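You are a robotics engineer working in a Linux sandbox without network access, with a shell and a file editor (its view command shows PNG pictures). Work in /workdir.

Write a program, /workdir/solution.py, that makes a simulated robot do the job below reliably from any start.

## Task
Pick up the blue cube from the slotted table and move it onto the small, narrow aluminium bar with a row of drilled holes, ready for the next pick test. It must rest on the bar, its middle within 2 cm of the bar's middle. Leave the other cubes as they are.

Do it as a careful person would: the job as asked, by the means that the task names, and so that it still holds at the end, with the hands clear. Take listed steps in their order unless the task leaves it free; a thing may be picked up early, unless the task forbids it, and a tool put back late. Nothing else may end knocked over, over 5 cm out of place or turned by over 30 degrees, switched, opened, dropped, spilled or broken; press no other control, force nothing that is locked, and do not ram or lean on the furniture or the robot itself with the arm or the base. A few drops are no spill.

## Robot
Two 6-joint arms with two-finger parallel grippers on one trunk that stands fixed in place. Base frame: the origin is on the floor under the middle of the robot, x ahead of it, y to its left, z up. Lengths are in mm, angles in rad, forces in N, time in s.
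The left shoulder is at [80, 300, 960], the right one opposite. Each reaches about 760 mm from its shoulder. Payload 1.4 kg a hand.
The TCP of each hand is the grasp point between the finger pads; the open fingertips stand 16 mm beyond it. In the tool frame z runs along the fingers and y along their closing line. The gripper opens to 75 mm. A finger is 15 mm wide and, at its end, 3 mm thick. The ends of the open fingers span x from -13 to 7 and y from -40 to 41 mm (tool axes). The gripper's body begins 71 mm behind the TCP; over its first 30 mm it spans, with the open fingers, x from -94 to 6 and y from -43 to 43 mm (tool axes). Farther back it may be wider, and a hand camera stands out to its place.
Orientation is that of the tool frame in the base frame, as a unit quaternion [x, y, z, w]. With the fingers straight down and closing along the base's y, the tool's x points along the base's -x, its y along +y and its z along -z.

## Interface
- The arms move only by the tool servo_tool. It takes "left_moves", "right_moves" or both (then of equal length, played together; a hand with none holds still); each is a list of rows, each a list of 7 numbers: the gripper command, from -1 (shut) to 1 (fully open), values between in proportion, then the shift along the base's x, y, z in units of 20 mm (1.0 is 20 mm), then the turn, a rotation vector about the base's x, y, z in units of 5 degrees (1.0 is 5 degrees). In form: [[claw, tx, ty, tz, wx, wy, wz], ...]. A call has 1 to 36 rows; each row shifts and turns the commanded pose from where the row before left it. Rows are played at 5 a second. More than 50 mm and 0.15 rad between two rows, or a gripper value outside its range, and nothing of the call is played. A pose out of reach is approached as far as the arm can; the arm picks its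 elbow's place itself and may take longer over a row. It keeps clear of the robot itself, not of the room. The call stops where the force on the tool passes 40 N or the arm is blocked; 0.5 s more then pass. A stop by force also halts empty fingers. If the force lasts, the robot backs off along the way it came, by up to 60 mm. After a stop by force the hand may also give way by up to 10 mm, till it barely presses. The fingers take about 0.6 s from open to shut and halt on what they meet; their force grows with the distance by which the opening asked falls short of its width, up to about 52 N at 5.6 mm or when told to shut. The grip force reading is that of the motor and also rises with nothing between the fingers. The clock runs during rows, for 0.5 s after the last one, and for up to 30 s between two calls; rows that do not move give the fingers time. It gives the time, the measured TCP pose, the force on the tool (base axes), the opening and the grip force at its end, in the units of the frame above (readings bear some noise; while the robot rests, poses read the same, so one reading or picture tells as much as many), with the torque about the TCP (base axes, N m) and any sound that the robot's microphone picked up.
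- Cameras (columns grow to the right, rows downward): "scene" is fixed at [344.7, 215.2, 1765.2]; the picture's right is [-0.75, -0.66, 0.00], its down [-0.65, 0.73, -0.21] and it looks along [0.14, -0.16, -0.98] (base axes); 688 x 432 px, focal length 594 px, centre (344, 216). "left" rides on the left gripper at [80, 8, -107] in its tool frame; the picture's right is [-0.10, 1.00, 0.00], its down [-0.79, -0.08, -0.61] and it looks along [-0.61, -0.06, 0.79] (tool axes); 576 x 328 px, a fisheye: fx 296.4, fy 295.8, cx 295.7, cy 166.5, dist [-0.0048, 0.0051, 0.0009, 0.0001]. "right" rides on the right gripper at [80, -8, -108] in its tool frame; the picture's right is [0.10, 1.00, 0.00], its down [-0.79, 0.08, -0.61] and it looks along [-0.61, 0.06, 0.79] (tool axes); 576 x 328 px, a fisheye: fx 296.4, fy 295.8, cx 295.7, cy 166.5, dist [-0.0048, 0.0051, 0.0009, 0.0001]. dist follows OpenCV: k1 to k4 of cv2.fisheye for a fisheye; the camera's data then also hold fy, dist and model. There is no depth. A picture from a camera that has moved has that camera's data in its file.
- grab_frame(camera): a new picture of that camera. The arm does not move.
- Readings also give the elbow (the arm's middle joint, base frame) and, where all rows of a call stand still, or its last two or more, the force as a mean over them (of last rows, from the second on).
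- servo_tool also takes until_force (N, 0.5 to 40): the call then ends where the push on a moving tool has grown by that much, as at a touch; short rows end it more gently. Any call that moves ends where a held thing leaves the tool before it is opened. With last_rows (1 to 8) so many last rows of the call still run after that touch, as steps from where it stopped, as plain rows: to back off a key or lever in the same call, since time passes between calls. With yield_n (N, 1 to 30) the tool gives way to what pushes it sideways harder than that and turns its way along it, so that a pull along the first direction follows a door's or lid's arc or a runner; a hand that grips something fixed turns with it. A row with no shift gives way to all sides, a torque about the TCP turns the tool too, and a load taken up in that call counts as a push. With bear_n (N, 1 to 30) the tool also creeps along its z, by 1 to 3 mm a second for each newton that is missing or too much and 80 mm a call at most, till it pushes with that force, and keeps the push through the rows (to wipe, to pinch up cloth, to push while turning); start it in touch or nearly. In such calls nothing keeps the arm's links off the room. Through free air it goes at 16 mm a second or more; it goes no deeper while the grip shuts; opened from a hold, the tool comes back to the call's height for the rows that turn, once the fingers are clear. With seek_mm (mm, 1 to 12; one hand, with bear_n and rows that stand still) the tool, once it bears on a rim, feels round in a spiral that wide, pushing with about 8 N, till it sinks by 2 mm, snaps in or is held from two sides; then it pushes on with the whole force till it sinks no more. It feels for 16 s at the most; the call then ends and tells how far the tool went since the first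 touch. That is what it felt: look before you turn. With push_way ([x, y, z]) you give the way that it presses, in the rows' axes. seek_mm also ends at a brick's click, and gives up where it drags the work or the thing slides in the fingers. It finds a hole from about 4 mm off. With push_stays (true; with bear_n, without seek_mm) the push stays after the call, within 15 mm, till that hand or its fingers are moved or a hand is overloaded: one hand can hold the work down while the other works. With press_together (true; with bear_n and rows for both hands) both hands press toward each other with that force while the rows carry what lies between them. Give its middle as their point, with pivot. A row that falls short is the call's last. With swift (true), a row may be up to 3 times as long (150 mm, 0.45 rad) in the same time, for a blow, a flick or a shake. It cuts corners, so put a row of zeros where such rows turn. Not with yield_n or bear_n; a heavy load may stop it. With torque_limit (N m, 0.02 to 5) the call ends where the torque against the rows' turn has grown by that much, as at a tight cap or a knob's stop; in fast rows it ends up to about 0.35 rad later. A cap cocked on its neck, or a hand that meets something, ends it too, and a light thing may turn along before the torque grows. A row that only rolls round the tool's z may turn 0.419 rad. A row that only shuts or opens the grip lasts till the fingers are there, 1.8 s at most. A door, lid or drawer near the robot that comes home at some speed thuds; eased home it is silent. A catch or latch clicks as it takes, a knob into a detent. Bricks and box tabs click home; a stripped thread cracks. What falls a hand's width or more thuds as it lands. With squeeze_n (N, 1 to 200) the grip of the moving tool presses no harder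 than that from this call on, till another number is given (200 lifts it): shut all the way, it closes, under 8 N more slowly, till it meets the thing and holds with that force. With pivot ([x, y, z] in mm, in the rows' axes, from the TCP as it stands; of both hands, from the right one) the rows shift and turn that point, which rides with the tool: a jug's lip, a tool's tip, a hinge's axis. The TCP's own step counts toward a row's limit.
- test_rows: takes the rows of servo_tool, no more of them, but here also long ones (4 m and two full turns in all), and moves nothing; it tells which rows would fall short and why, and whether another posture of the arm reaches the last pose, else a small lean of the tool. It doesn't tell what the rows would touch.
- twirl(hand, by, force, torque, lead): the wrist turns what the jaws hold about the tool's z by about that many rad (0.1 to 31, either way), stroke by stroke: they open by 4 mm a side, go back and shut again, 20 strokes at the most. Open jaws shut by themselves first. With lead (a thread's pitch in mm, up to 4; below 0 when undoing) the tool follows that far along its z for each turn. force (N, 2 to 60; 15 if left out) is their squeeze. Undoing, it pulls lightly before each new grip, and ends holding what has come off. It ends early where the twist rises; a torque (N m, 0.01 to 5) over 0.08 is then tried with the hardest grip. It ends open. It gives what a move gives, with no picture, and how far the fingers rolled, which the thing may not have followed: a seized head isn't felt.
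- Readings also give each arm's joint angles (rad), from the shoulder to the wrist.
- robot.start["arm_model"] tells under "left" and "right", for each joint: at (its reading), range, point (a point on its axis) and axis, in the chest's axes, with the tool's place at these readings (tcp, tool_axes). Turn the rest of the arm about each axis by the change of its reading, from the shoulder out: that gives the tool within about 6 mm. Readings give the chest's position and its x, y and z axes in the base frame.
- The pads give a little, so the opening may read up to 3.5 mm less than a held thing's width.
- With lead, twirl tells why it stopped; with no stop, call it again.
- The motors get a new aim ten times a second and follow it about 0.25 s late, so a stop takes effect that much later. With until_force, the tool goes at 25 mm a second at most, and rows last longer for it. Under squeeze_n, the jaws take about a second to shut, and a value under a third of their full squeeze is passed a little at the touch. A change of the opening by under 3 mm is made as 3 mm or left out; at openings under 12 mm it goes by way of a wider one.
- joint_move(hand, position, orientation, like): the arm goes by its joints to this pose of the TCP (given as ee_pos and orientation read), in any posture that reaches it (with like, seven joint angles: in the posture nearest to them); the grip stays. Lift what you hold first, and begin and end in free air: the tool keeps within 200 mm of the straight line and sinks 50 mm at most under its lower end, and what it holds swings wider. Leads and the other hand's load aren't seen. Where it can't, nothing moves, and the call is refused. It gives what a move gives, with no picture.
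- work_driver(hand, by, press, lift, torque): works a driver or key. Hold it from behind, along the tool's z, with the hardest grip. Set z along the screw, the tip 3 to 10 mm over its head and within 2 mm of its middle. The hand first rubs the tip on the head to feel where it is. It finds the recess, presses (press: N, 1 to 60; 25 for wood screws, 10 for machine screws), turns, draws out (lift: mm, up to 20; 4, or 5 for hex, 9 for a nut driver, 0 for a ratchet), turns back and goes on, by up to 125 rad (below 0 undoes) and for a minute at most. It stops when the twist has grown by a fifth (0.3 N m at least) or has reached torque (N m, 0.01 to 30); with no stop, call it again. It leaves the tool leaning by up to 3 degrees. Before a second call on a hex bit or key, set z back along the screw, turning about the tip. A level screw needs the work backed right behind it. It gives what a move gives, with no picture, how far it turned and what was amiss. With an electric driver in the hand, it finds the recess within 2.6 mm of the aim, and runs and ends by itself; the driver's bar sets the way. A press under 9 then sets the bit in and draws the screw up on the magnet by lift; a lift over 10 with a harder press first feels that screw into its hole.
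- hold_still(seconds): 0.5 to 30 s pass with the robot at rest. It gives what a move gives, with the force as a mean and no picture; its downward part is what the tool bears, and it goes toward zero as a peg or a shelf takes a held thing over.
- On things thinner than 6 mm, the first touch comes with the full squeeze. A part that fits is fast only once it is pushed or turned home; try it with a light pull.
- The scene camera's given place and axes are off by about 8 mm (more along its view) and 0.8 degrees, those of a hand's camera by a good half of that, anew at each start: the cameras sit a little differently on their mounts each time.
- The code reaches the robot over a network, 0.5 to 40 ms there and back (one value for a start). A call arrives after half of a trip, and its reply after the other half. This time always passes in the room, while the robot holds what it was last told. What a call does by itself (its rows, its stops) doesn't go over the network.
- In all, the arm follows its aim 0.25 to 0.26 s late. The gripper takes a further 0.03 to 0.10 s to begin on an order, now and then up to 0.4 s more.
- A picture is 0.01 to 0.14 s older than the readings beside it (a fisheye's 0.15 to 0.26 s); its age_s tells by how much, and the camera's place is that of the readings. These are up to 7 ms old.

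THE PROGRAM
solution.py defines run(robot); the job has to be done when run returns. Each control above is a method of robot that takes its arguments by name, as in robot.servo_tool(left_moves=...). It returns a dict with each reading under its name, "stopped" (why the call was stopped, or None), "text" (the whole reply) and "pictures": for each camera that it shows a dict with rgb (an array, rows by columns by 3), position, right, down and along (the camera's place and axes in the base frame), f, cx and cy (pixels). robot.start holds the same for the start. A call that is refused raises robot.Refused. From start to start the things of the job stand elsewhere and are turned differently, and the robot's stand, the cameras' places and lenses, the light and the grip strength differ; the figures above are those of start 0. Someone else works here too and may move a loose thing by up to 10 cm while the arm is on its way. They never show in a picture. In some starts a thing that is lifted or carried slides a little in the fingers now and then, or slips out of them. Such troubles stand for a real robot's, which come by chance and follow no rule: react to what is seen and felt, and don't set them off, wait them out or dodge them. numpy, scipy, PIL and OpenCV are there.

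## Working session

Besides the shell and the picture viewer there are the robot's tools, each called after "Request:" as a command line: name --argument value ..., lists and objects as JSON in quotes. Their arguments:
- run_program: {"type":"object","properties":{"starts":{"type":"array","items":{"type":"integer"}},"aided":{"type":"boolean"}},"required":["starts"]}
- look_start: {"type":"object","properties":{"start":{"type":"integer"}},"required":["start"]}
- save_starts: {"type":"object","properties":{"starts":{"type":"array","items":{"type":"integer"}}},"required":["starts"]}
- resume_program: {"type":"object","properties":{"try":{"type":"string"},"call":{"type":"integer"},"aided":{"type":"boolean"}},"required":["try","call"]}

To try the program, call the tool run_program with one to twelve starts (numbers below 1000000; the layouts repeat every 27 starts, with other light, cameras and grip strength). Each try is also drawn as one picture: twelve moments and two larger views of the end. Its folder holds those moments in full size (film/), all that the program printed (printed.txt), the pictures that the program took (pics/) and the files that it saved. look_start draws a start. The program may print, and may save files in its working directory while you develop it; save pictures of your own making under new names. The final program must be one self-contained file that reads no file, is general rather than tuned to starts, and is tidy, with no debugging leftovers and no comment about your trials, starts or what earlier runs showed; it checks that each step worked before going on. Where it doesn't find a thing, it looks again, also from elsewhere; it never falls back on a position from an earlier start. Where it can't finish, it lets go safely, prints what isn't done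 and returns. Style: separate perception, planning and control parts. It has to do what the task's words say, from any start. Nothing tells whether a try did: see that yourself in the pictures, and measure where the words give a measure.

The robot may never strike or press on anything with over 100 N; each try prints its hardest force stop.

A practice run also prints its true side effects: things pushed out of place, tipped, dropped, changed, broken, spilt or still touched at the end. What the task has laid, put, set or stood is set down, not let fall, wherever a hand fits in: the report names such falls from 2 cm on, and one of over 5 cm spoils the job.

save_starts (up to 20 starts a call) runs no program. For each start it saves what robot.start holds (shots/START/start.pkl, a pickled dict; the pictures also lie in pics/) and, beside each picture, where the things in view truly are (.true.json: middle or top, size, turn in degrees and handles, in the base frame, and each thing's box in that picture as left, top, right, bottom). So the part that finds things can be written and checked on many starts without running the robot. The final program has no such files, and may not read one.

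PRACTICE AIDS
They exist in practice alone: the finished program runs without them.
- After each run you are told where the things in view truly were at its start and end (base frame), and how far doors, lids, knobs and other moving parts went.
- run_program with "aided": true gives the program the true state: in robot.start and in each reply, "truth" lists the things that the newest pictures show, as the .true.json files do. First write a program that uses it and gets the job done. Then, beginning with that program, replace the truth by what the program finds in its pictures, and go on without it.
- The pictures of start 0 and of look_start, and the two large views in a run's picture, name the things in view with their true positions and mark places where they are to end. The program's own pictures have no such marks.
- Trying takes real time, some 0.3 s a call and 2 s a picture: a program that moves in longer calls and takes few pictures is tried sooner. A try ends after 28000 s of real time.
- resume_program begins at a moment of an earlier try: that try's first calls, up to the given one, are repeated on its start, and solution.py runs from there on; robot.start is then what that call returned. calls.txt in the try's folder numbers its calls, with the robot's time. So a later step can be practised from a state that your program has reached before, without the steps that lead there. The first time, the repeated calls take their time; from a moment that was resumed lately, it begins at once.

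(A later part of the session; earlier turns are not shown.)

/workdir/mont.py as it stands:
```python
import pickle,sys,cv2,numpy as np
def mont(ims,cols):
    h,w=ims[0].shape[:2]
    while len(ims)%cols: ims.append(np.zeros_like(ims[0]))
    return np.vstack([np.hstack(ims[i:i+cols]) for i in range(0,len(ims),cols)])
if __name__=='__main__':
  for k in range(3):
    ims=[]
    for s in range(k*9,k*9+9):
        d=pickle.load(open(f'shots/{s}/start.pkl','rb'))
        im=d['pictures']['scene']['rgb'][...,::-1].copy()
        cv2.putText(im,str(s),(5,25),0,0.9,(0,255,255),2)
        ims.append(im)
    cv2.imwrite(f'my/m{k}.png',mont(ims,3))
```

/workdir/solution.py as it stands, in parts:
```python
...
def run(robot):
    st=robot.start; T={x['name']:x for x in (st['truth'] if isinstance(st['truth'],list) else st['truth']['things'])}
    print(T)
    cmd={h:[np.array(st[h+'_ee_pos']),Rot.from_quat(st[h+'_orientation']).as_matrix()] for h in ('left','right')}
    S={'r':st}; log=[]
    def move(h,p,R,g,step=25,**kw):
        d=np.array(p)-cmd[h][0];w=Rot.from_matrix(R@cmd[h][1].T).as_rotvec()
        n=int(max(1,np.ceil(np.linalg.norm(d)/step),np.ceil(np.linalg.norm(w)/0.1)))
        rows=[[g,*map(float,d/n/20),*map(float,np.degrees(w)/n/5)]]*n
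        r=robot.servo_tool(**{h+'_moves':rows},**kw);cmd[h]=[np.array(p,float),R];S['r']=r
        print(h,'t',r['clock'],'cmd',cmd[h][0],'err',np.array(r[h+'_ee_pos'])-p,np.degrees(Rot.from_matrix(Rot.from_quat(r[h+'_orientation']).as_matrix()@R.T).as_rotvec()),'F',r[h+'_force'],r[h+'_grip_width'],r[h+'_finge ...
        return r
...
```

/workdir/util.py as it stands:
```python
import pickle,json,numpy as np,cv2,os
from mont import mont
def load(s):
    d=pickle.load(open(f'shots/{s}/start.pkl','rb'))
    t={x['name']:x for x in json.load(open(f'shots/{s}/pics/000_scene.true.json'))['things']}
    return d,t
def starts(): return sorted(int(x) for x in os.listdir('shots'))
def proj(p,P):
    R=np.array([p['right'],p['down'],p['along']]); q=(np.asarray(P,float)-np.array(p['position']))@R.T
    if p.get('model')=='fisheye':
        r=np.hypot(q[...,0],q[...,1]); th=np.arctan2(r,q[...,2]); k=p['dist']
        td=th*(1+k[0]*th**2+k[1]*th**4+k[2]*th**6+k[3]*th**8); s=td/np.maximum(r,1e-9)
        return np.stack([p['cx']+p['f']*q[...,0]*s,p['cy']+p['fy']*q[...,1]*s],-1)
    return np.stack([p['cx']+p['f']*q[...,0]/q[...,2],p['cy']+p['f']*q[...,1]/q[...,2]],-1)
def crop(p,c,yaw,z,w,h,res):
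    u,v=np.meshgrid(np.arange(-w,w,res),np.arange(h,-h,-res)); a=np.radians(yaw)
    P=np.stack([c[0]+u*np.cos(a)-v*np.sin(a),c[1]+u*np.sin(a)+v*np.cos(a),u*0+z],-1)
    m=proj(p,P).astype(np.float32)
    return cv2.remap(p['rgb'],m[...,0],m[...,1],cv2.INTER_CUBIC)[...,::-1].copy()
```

View /workdir/my/v.png

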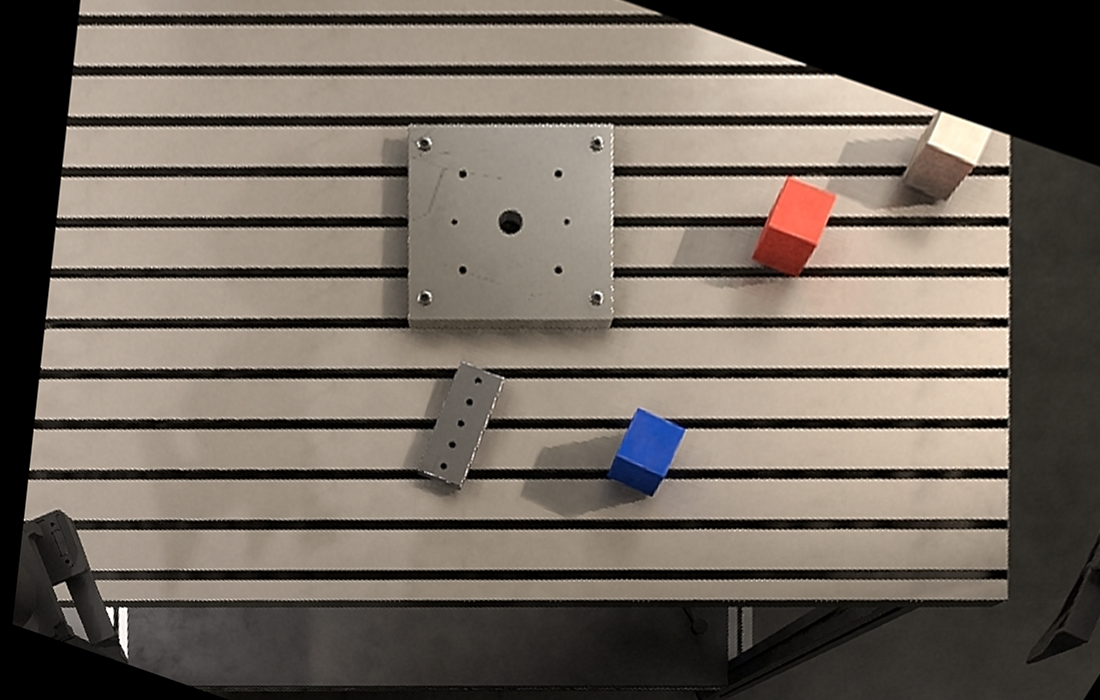

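```bash
cd /workdir; cat > perc.py <<'E'
from dataclasses import dataclass, replace
from itertools import product

import cv2
import numpy as np
from scipy import ndimage
from scipy.optimize import least_squares
from scipy.spatial.transform import Rotation

# Sizes of the things, in mm.
CUBE = 50.0
BAR_LENGTH, BAR_WIDTH, BAR_HEIGHT = 114.0, 46.0, 12.0
HOLES = 22.5 * np.arange(-2, 3)
SLOT_PITCH, SLOT_WIDTH = 50.0, 9.0

UP = np.array([0.0, 0.0, 1.0])


def wrap(angle, period=2 * np.pi):
    return (angle + period / 2) % period - period / 2


def unit(vectors):
    return vectors / np.maximum(np.linalg.norm(vectors, axis=-1, keepdims=True), 1e-9)


def turn(rotation_vector):
    return Rotation.from_rotvec(rotation_vector).as_matrix()


def turn_between(first, second):
    """Rotation vector that takes the first set of axes to the second."""
    return Rotation.from_matrix(second @ first.T).as_rotvec()


def direction(heading):
    return np.array([np.cos(heading), np.sin(heading), 0.0])


def sample(image, pixels):
    """Bilinear values of a one-channel image at (column, row) positions."""
    return ndimage.map_coordinates(image, [pixels[..., 1], pixels[..., 0]], order=1, mode="nearest")


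@dataclass(frozen=True)
class View:
    """A picture with its camera; the columns of axes are right, down and along."""
    rgb: np.ndarray
    position: np.ndarray
    axes: np.ndarray
    focal: np.ndarray
    centre: np.ndarray
    fisheye: np.ndarray | None

    @classmethod
    def of(cls, picture):
        axes = np.array([picture["right"], picture["down"], picture["along"]], float).T
        return cls(np.asarray(picture["rgb"], np.float32), np.array(picture["position"], float),
                   Rotation.from_matrix(axes).as_matrix(),
                   np.array([picture["f"], picture.get("fy", picture["f"])]),
                   np.array([picture["cx"], picture["cy"]]) - 0.5,
                   np.array(picture["dist"], float) if picture.get("model") == "fisheye" else None)

    def _distortion(self, angle):
        return np.polyval([*self.fisheye[::-1], 1.0], angle ** 2)

    def project(self, points):
        local = (points - self.position) @ self.axes
        if self.fisheye is None:
            return self.centre + self.focal * local[..., :2] / np.maximum(local[..., 2:], 1e-6)
        angle = np.arctan2(np.linalg.norm(local[..., :2], axis=-1, keepdims=True), local[..., 2:])
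        return self.centre + self.focal * unit(local[..., :2]) * angle * self._distortion(angle)

    def rays(self, pixels):
        flat = (pixels - self.centre) / self.focal
        radius = np.linalg.norm(flat, axis=-1, keepdims=True)
        if self.fisheye is None:
            angle = np.arctan(radius)
        else:
            angle = radius
            for _ in range(3):
                angle = radius / self._distortion(angle)
        return np.concatenate([unit(flat) * np.sin(angle), np.cos(angle)], axis=-1) @ self.axes.T

    def at_height(self, pixels, z):
        rays = self.rays(pixels)
        return self.position + rays * (z - self.position[2]) / np.minimum(rays[..., 2:], -1e-3)

    def contains(self, pixels, margin=2):
        size = np.array(self.rgb.shape[1::-1])
        return np.all((pixels >= margin) & (pixels <= size - 1 - margin), axis=-1)


def contrast_edges(view):
    """Points on strong dark-to-light edges, and the way to the light side, in pixels."""
    grey = cv2.GaussianBlur(view.rgb.mean(axis=2), (0, 0), 1.0)
    gy, gx = np.gradient(grey)
    slope = np.hypot(gx, gy)
    rows, columns = np.nonzero((slope > 0.12 * grey) & (slope > 3))
    pixels = np.stack([columns, rows], axis=1).astype(float)
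    xx, xy, yy = (cv2.GaussianBlur(m, (0, 0), 2.0)[rows, columns] for m in (gx * gx, gx * gy, gy * gy))
    angle = np.arctan2(2 * xy, xx - yy) / 2
    normals = np.stack([np.cos(angle), np.sin(angle)], axis=1)
    normals *= np.sign(normals[:, :1] * gx[rows, columns, None] + normals[:, 1:] * gy[rows, columns, None])
    before, here, after = (sample(slope, pixels + step * normals) for step in (-1, 0, 1))
    keep = (here > before) & (here >= after) & (np.hypot(2 * xy, xx - yy) > 0.8 * (xx + yy)) & view.contains(pixels)
    shift = 0.5 * (after - before)[keep] / (2 * here - before - after)[keep]
    return pixels[keep] + shift[:, None] * normals[keep], normals[keep]


@dataclass(frozen=True)
class SlotFit:
    correction: np.ndarray  # turns the camera's given axes into its true ones
    height: float           # of the camera above the table
    points: np.ndarray      # pixels that lie on the slots' edges
    info: tuple


def fit_slots(view, heights, slot_heading, doubt):
    """Attitude and height of a camera from the table's parallel, evenly spaced slots.

    heights are the camera heights to consider; doubt is how far its given axes may be off.
    """
    pixels, normals = contrast_edges(view)
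    to_table = turn(UP * (np.pi / 2 - slot_heading))  # x across the slots, y along them
    rays = view.rays(pixels) @ to_table.T
    lighter = view.rays(pixels + normals) @ to_table.T
    planes = unit(np.cross(rays, view.rays(pixels + normals[:, ::-1] * [1, -1]) @ to_table.T))
    steepness = -rays[:, 2] / np.hypot(rays[:, 0], rays[:, 2])
    slot_spacing = view.focal[0] * SLOT_PITCH * steepness * -rays[:, 2] / np.median(heights)
    keep = (rays[:, 2] < -0.15) & (slot_spacing > 9) & (np.abs(planes[:, 1]) < doubt + 0.05)
    keep = np.flatnonzero(keep)[::1 + int(keep.sum()) // 2500]
    if len(keep) < 300:
        return None
    pixels, rays, lighter, planes = pixels[keep], rays[keep], lighter[keep], planes[keep]

    lean = np.zeros(2)
    for scale in (0.08, 0.03, 0.015):
        lean = least_squares(lambda v: planes @ [v[0], 1, v[1]], lean, loss="cauchy", f_scale=scale).x
    aligned = turn([-lean[1], 0, lean[0]])

    def across(vectors, rotation):
        turned = vectors @ rotation.T
        return turned[:, 0] / np.maximum(-turned[:, 2], 0.02)

    side = np.sign(across(lighter, aligned) - across(rays, aligned)) / 2
    straight = np.flatnonzero(np.abs(planes @ aligned[1]) < 0.04)[::3]
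    best = (0.0, None)
    for pitch in np.arange(-doubt, doubt, 0.005):
        rotation = turn([0, pitch, 0]) @ aligned
        middles = np.outer(heights, across(rays[straight], rotation)) - side[straight] * SLOT_WIDTH
        comb = np.exp(2j * np.pi * middles / SLOT_PITCH).sum(axis=1)
        top = np.argmax(np.abs(comb))
        if abs(comb[top]) > best[0]:
            phase = np.angle(comb[top]) * SLOT_PITCH / (2 * np.pi)
            best = (abs(comb[top]), [*turn_between(np.eye(3), rotation), heights[top], phase, SLOT_WIDTH, 0.0])
    if best[1] is None:
        return None

    def misfit(guess):
        rotation, (height, phase, width, blur) = turn(guess[:3]), guess[3:]
        place = height * across(rays, rotation)
        mm_per_pixel = np.maximum(np.abs(height * across(lighter, rotation) - place), 0.05)
        return wrap(place - phase - side * width, SLOT_PITCH) / mm_per_pixel - side * blur

    guess = np.array(best[1])
    for scale in (1.5, 0.5):
        guess = least_squares(misfit, guess, loss="cauchy", f_scale=scale, max_nfev=25,
                              x_scale=[0.01, 0.01, 0.01, 1, 1, 1, 1]).x
    good = np.abs(misfit(guess)) < 0.8
    slots = np.round((guess[3] * across(rays[good], turn(guess[:3])) - guess[4]) / SLOT_PITCH)
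    slot_count = np.sum(np.unique(slots, return_counts=True)[1] > 30)
    info=(len(good),good.mean().round(2),slot_count,guess[4:].round(1))
    return SlotFit(to_table.T @ turn(guess[:3]) @ to_table, guess[3], pixels[good],info)
E
cat > t1.py <<'E'
from util import *
from perc import *
import time,sys
np.set_printoptions(precision=2,suppress=True,linewidth=200,legacy='1.25')
for s in range(0,40,3):
    d,t=load(s);v=View.of(d['pictures']['scene']);t0=time.time()
    f=fit_slots(v,v.position[2]-np.arange(700,1000,10.),np.pi/2,0.06)
    print(s,np.degrees(turn_between(np.eye(3),f.correction)),round(v.position[2]-f.height,1),f.info,round(time.time()-t0,2))
for run in ('003_start1','003_start22'):
  for tag,c,r,rd in pickle.load(open(f'runs/{run}/log.pkl','rb')):
    if c=='scene' or tag in('down10','down5','down-5'): continue
    v=View.of(r['pictures'][c]);t0=time.time();h=v.position[2]-850
    f=fit_slots(v,np.geomspace(max(h-30,15),h+30,40),np.pi/2,0.17)
    if f is None: print(tag,h,None);continue
    tcp=np.array(rd[c+'_ee_pos']);z=850+f.height+(f.correction@(tcp-v.position))[2]
    print(tag,np.degrees(turn_between(np.eye(3),f.correction)),round(h),'tcp dz',round(z-tcp[2],1),'dx',round(wrap(-f.info[3][0]+(f.correction@(tcp-v.position))[0]-tcp[0]-25,50),1),f.info,round(time.time()-t0,2))
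E
python3 t1.py
```

```text
0 [-0.62  0.65  0.76] 843.6 (2437, 0.83, 14, array([-14.3,   9.7,   0. ])) 0.09
3 [-0.2  -2.92  0.05] 914.1 (2267, 0.74, 10, array([26.2, -2.2,  6.5])) 0.07
6 [ 0.57 -0.33 -0.16] 841.2 (2294, 0.83, 16, array([-9.4, 14.5, -2.4])) 0.06
9 [-0.45  0.23  0.24] 845.2 (2140, 0.81, 13, array([ 4.7, 10. , -0.6])) 0.07
12 [-1.09 -0.94 -0.54] 851.9 (2159, 0.74, 14, array([-22.2,   5.2,   2.3])) 0.06
15 [0.02 1.01 0.1 ] 842.6 (2194, 0.85, 14, array([6.6, 9.9, 0. ])) 0.07
18 [ 0.13 -0.33 -0.81] 863.4 (2452, 0.89, 20, array([-24.3,  10.2,  -0.2])) 0.07
21 [-0.08  0.42  0.18] 850.4 (2291, 0.93, 19, array([-19.9,   9.9,  -0.4])) 0.07
24 [ 0.22 -0.06  0.63] 833.9 (2135, 0.88, 16, array([ 8.7, 10.8, -0.9])) 0.06
27 [-0.13 -0.27 -0.93] 843.0 (2454, 0.83, 14, array([53. ,  9.5, -0.1])) 0.08
30 [-0.31  0.5   0.18] 843.8 (2005, 0.82, 11, array([23.2,  9.8, -0.2])) 0.06
33 [-0.02 -0.02  0.61] 840.3 (2190, 0.77, 13, array([52.4, 10.1, -0.2])) 0.07
36 [ 0.44 -0.1   0.45] 855.8 (2084, 0.82, 15, array([-17. ,   9. ,   0.2])) 0.06
39 [ 0.27 -0.19 -0.12] 851.8 (2166, 0.9, 15, array([1.6, 9.2, 0.4])) 0.06
high [-1.15  5.61 -3.23] 221 tcp dz -5.6 dx -5.5 (1823, 0.83, 10, array([-15.1,   9.9,  -0.1])) 0.09
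hover [-1.08  5.45 -2.23] 174 tcp dz -3.0 dx -4.2 (1679, 0.83, 9, array([19. , 10.1, -0.3])) 0.08
near [-1.11  5.2  -2.32] 150 tcp dz -3.6 dx -3.3 (2326, 0.82, 9, array([ 9.9, 10.3, -0.4])) 0.1
at [-1.41  5.36 -2.29] 111 tcp dz -4.9 dx -3.4 (2073, 0.78, 7, array([-2.2, 10.4, -0.5])) 0.09
shut [-1.36  5.26 -2.31] 111 tcp dz -5.4 dx -3.3 (2089, 0.77, 8, array([-3.7, 10.3, -0.5])) 0.09
lift [-1.36  5.2  -2.28] 150 tcp dz -6.1 dx -3.2 (2133, 0.82, 9, array([-3.8, 10.1, -0.3])) 0.09
before [-2.95  3.7  -2.05] 151 tcp dz -7.2 dx 4.6 (1938, 0.61, 7, array([-2.9, 10.2, -0.3])) 0.1
over [-2.81  3.55 -2.17] 154 tcp dz -6.9 dx 1.7 (1802, 0.69, 8, array([ 7.5, 10.1, -0.3])) 0.09
down20 [-2.92  3.67 -2.04] 146 tcp dz -6.7 dx 2.1 (1771, 0.69, 7, array([ 5.8, 10.2, -0.3])) 0.09
down0 [-2.91  3.65 -2.21] 127 tcp dz -6.8 dx 3.2 (1761, 0.67, 7, array([ 5.7, 10.3, -0.4])) 0.09
down-10 [-3.03  3.79 -2.16] 126 tcp dz -6.5 dx 2.4 (1737, 0.66, 7, array([ 5.8, 10.3, -0.5])) 0.09
open [-1.74  4.01  0.14] 118 tcp dz -3.0 dx -2.4 (1678, 0.44, 6, array([ 6.8, 10.3, -0.5])) 0.11
back [-3.01  3.68 -2.27] 170 tcp dz -8.6 dx 3.1 (2089, 0.68, 8, array([20.2, 10.1, -0.3])) 0.1
away [-2.85  3.   -2.26] 239 tcp dz -12.0 dx 6.0 (2363, 0.68, 9, array([-7.4,  9. ,  0.3])) 0.12
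high [ 0.67  0.53 -1.76] 180 tcp dz -5.5 dx -3.7 (2290, 0.88, 9, array([14.2,  8.9,  0.5])) 0.12
hover [ 0.71  0.47 -2.08] 134 tcp dz -5.3 dx -4.1 (2195, 0.85, 8, array([-5.1,  9.6,  0.2])) 0.1
near [ 0.61  0.49 -2.11] 103 tcp dz -5.3 dx -3.4 (2118, 0.75, 7, array([-17.9,  10.1,  -0.3])) 0.11
at [ 0.65  0.46 -2.1 ] 71 tcp dz -5.7 dx -3.5 (1762, 0.84, 6, array([11.1, 10.4, -0.6])) 0.09
shut [ 0.65  0.51 -2.15] 71 tcp dz -6.1 dx -3.3 (1885, 0.82, 6, array([ 9. , 10.3, -0.5])) 0.09
lift [ 0.53  0.39 -2.16] 114 tcp dz -6.4 dx -2.9 (1922, 0.86, 8, array([ 8.7, 10.1, -0.2])) 0.1
before [ 0.08  0.37 -1.92] 108 tcp dz -1.9 dx -4.4 (1877, 0.84, 8, array([-13.7,   9.4,   0.2])) 0.1
over [ 0.02  0.26 -2.03] 112 tcp dz -1.9 dx -4.4 (2394, 0.87, 8, array([-19.1,   9.5,   0.2])) 0.12
down20 [ 0.03  0.28 -2.08] 104 tcp dz -2.0 dx -4.0 (2427, 0.87, 8, array([-23.5,   9.6,   0.1])) 0.12
down0 [ 0.04  0.43 -2.06] 84 tcp dz -1.3 dx -4.7 (2181, 0.86, 7, array([-21.9,   9. ,   0.3])) 0.12
down-10 [ 0.06  0.34 -2.  ] 78 tcp dz -1.4 dx -4.0 (2098, 0.86, 7, array([-24.8,   9. ,   0.4])) 0.11
open [ 0.1   0.39 -1.92] 76 tcp dz -1.6 dx -4.2 (2097, 0.86, 7, array([-23.8,   8.9,   0.4])) 0.11
back [-0.    0.27 -1.91] 120 tcp dz -2.9 dx -2.8 (1731, 0.9, 9, array([8.8, 9.5, 0.2])) 0.09
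away [-0.1  -0.02 -1.94] 196 tcp dz -2.5 dx -2.0 (1969, 0.9, 9, array([-16.9,   8.3,   0.7])) 0.1
```

```bash
cd /workdir; cat > f1.py <<'E'
from util import *
from perc import *
ims=[]
for s in range(24):
  d,t=load(s)
  for h in ('left','right'):
    v=View.of(d['pictures'][h]);R=Rotation.from_quat(d[h+'_orientation']).as_matrix();p=np.array(d[h+'_ee_pos'])
    if s<4: print(s,h,(R.T@(v.position-p)).round(1),(R.T@v.axes[:,2]).round(3),v.focal,v.centre)
    y,z=np.meshgrid(np.arange(-70,70,0.5),np.arange(40,-50,-0.5))
    m=v.project(p+np.stack([y*0,y,z],-1)@R.T).astype(np.float32)
    im=cv2.remap(v.rgb,m[...,0],m[...,1],cv2.INTER_LINEAR)[...,::-1];im=(255*(im/255)**0.6).astype(np.uint8).copy()
    for yy in(-37.5,37.5): cv2.drawMarker(im,(int((yy+70)*2),48),(0,0,255),0,14)
    cv2.putText(im,f'{s}{h[0]}',(110,20),0,0.6,(0,255,255),2);ims.append(im)
cv2.imwrite('my/v.png',mont(ims,6))
E
python3 f1.py
```

```text
0 left [  80.     7.4 -106.4] [-0.61  -0.059  0.79 ] [296.4 295.8] [295.2 166. ]
0 right [  79.3   -7.4 -107.9] [-0.61   0.059  0.791] [296.4 295.8] [295.2 166. ]
1 left [  80.4    8.5 -107. ] [-0.609 -0.06   0.791] [296.4 295.8] [295.2 166. ]
1 right [  80.    -7.8 -107.7] [-0.609  0.061  0.791] [296.4 295.8] [295.2 166. ]
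2 left [  79.7    7.  -106.8] [-0.608 -0.06   0.792] [296.4 295.8] [295.2 166. ]
2 right [  79.6   -8.4 -107.8] [-0.609  0.061  0.791] [296.4 295.8] [295.2 166. ]
3 left [  79.4    8.6 -106.5] [-0.61  -0.061  0.79 ] [296.4 295.8] [295.2 166. ]
3 right [  79.7   -7.4 -107.9] [-0.609  0.058  0.791] [296.4 295.8] [295.2 166. ]
```

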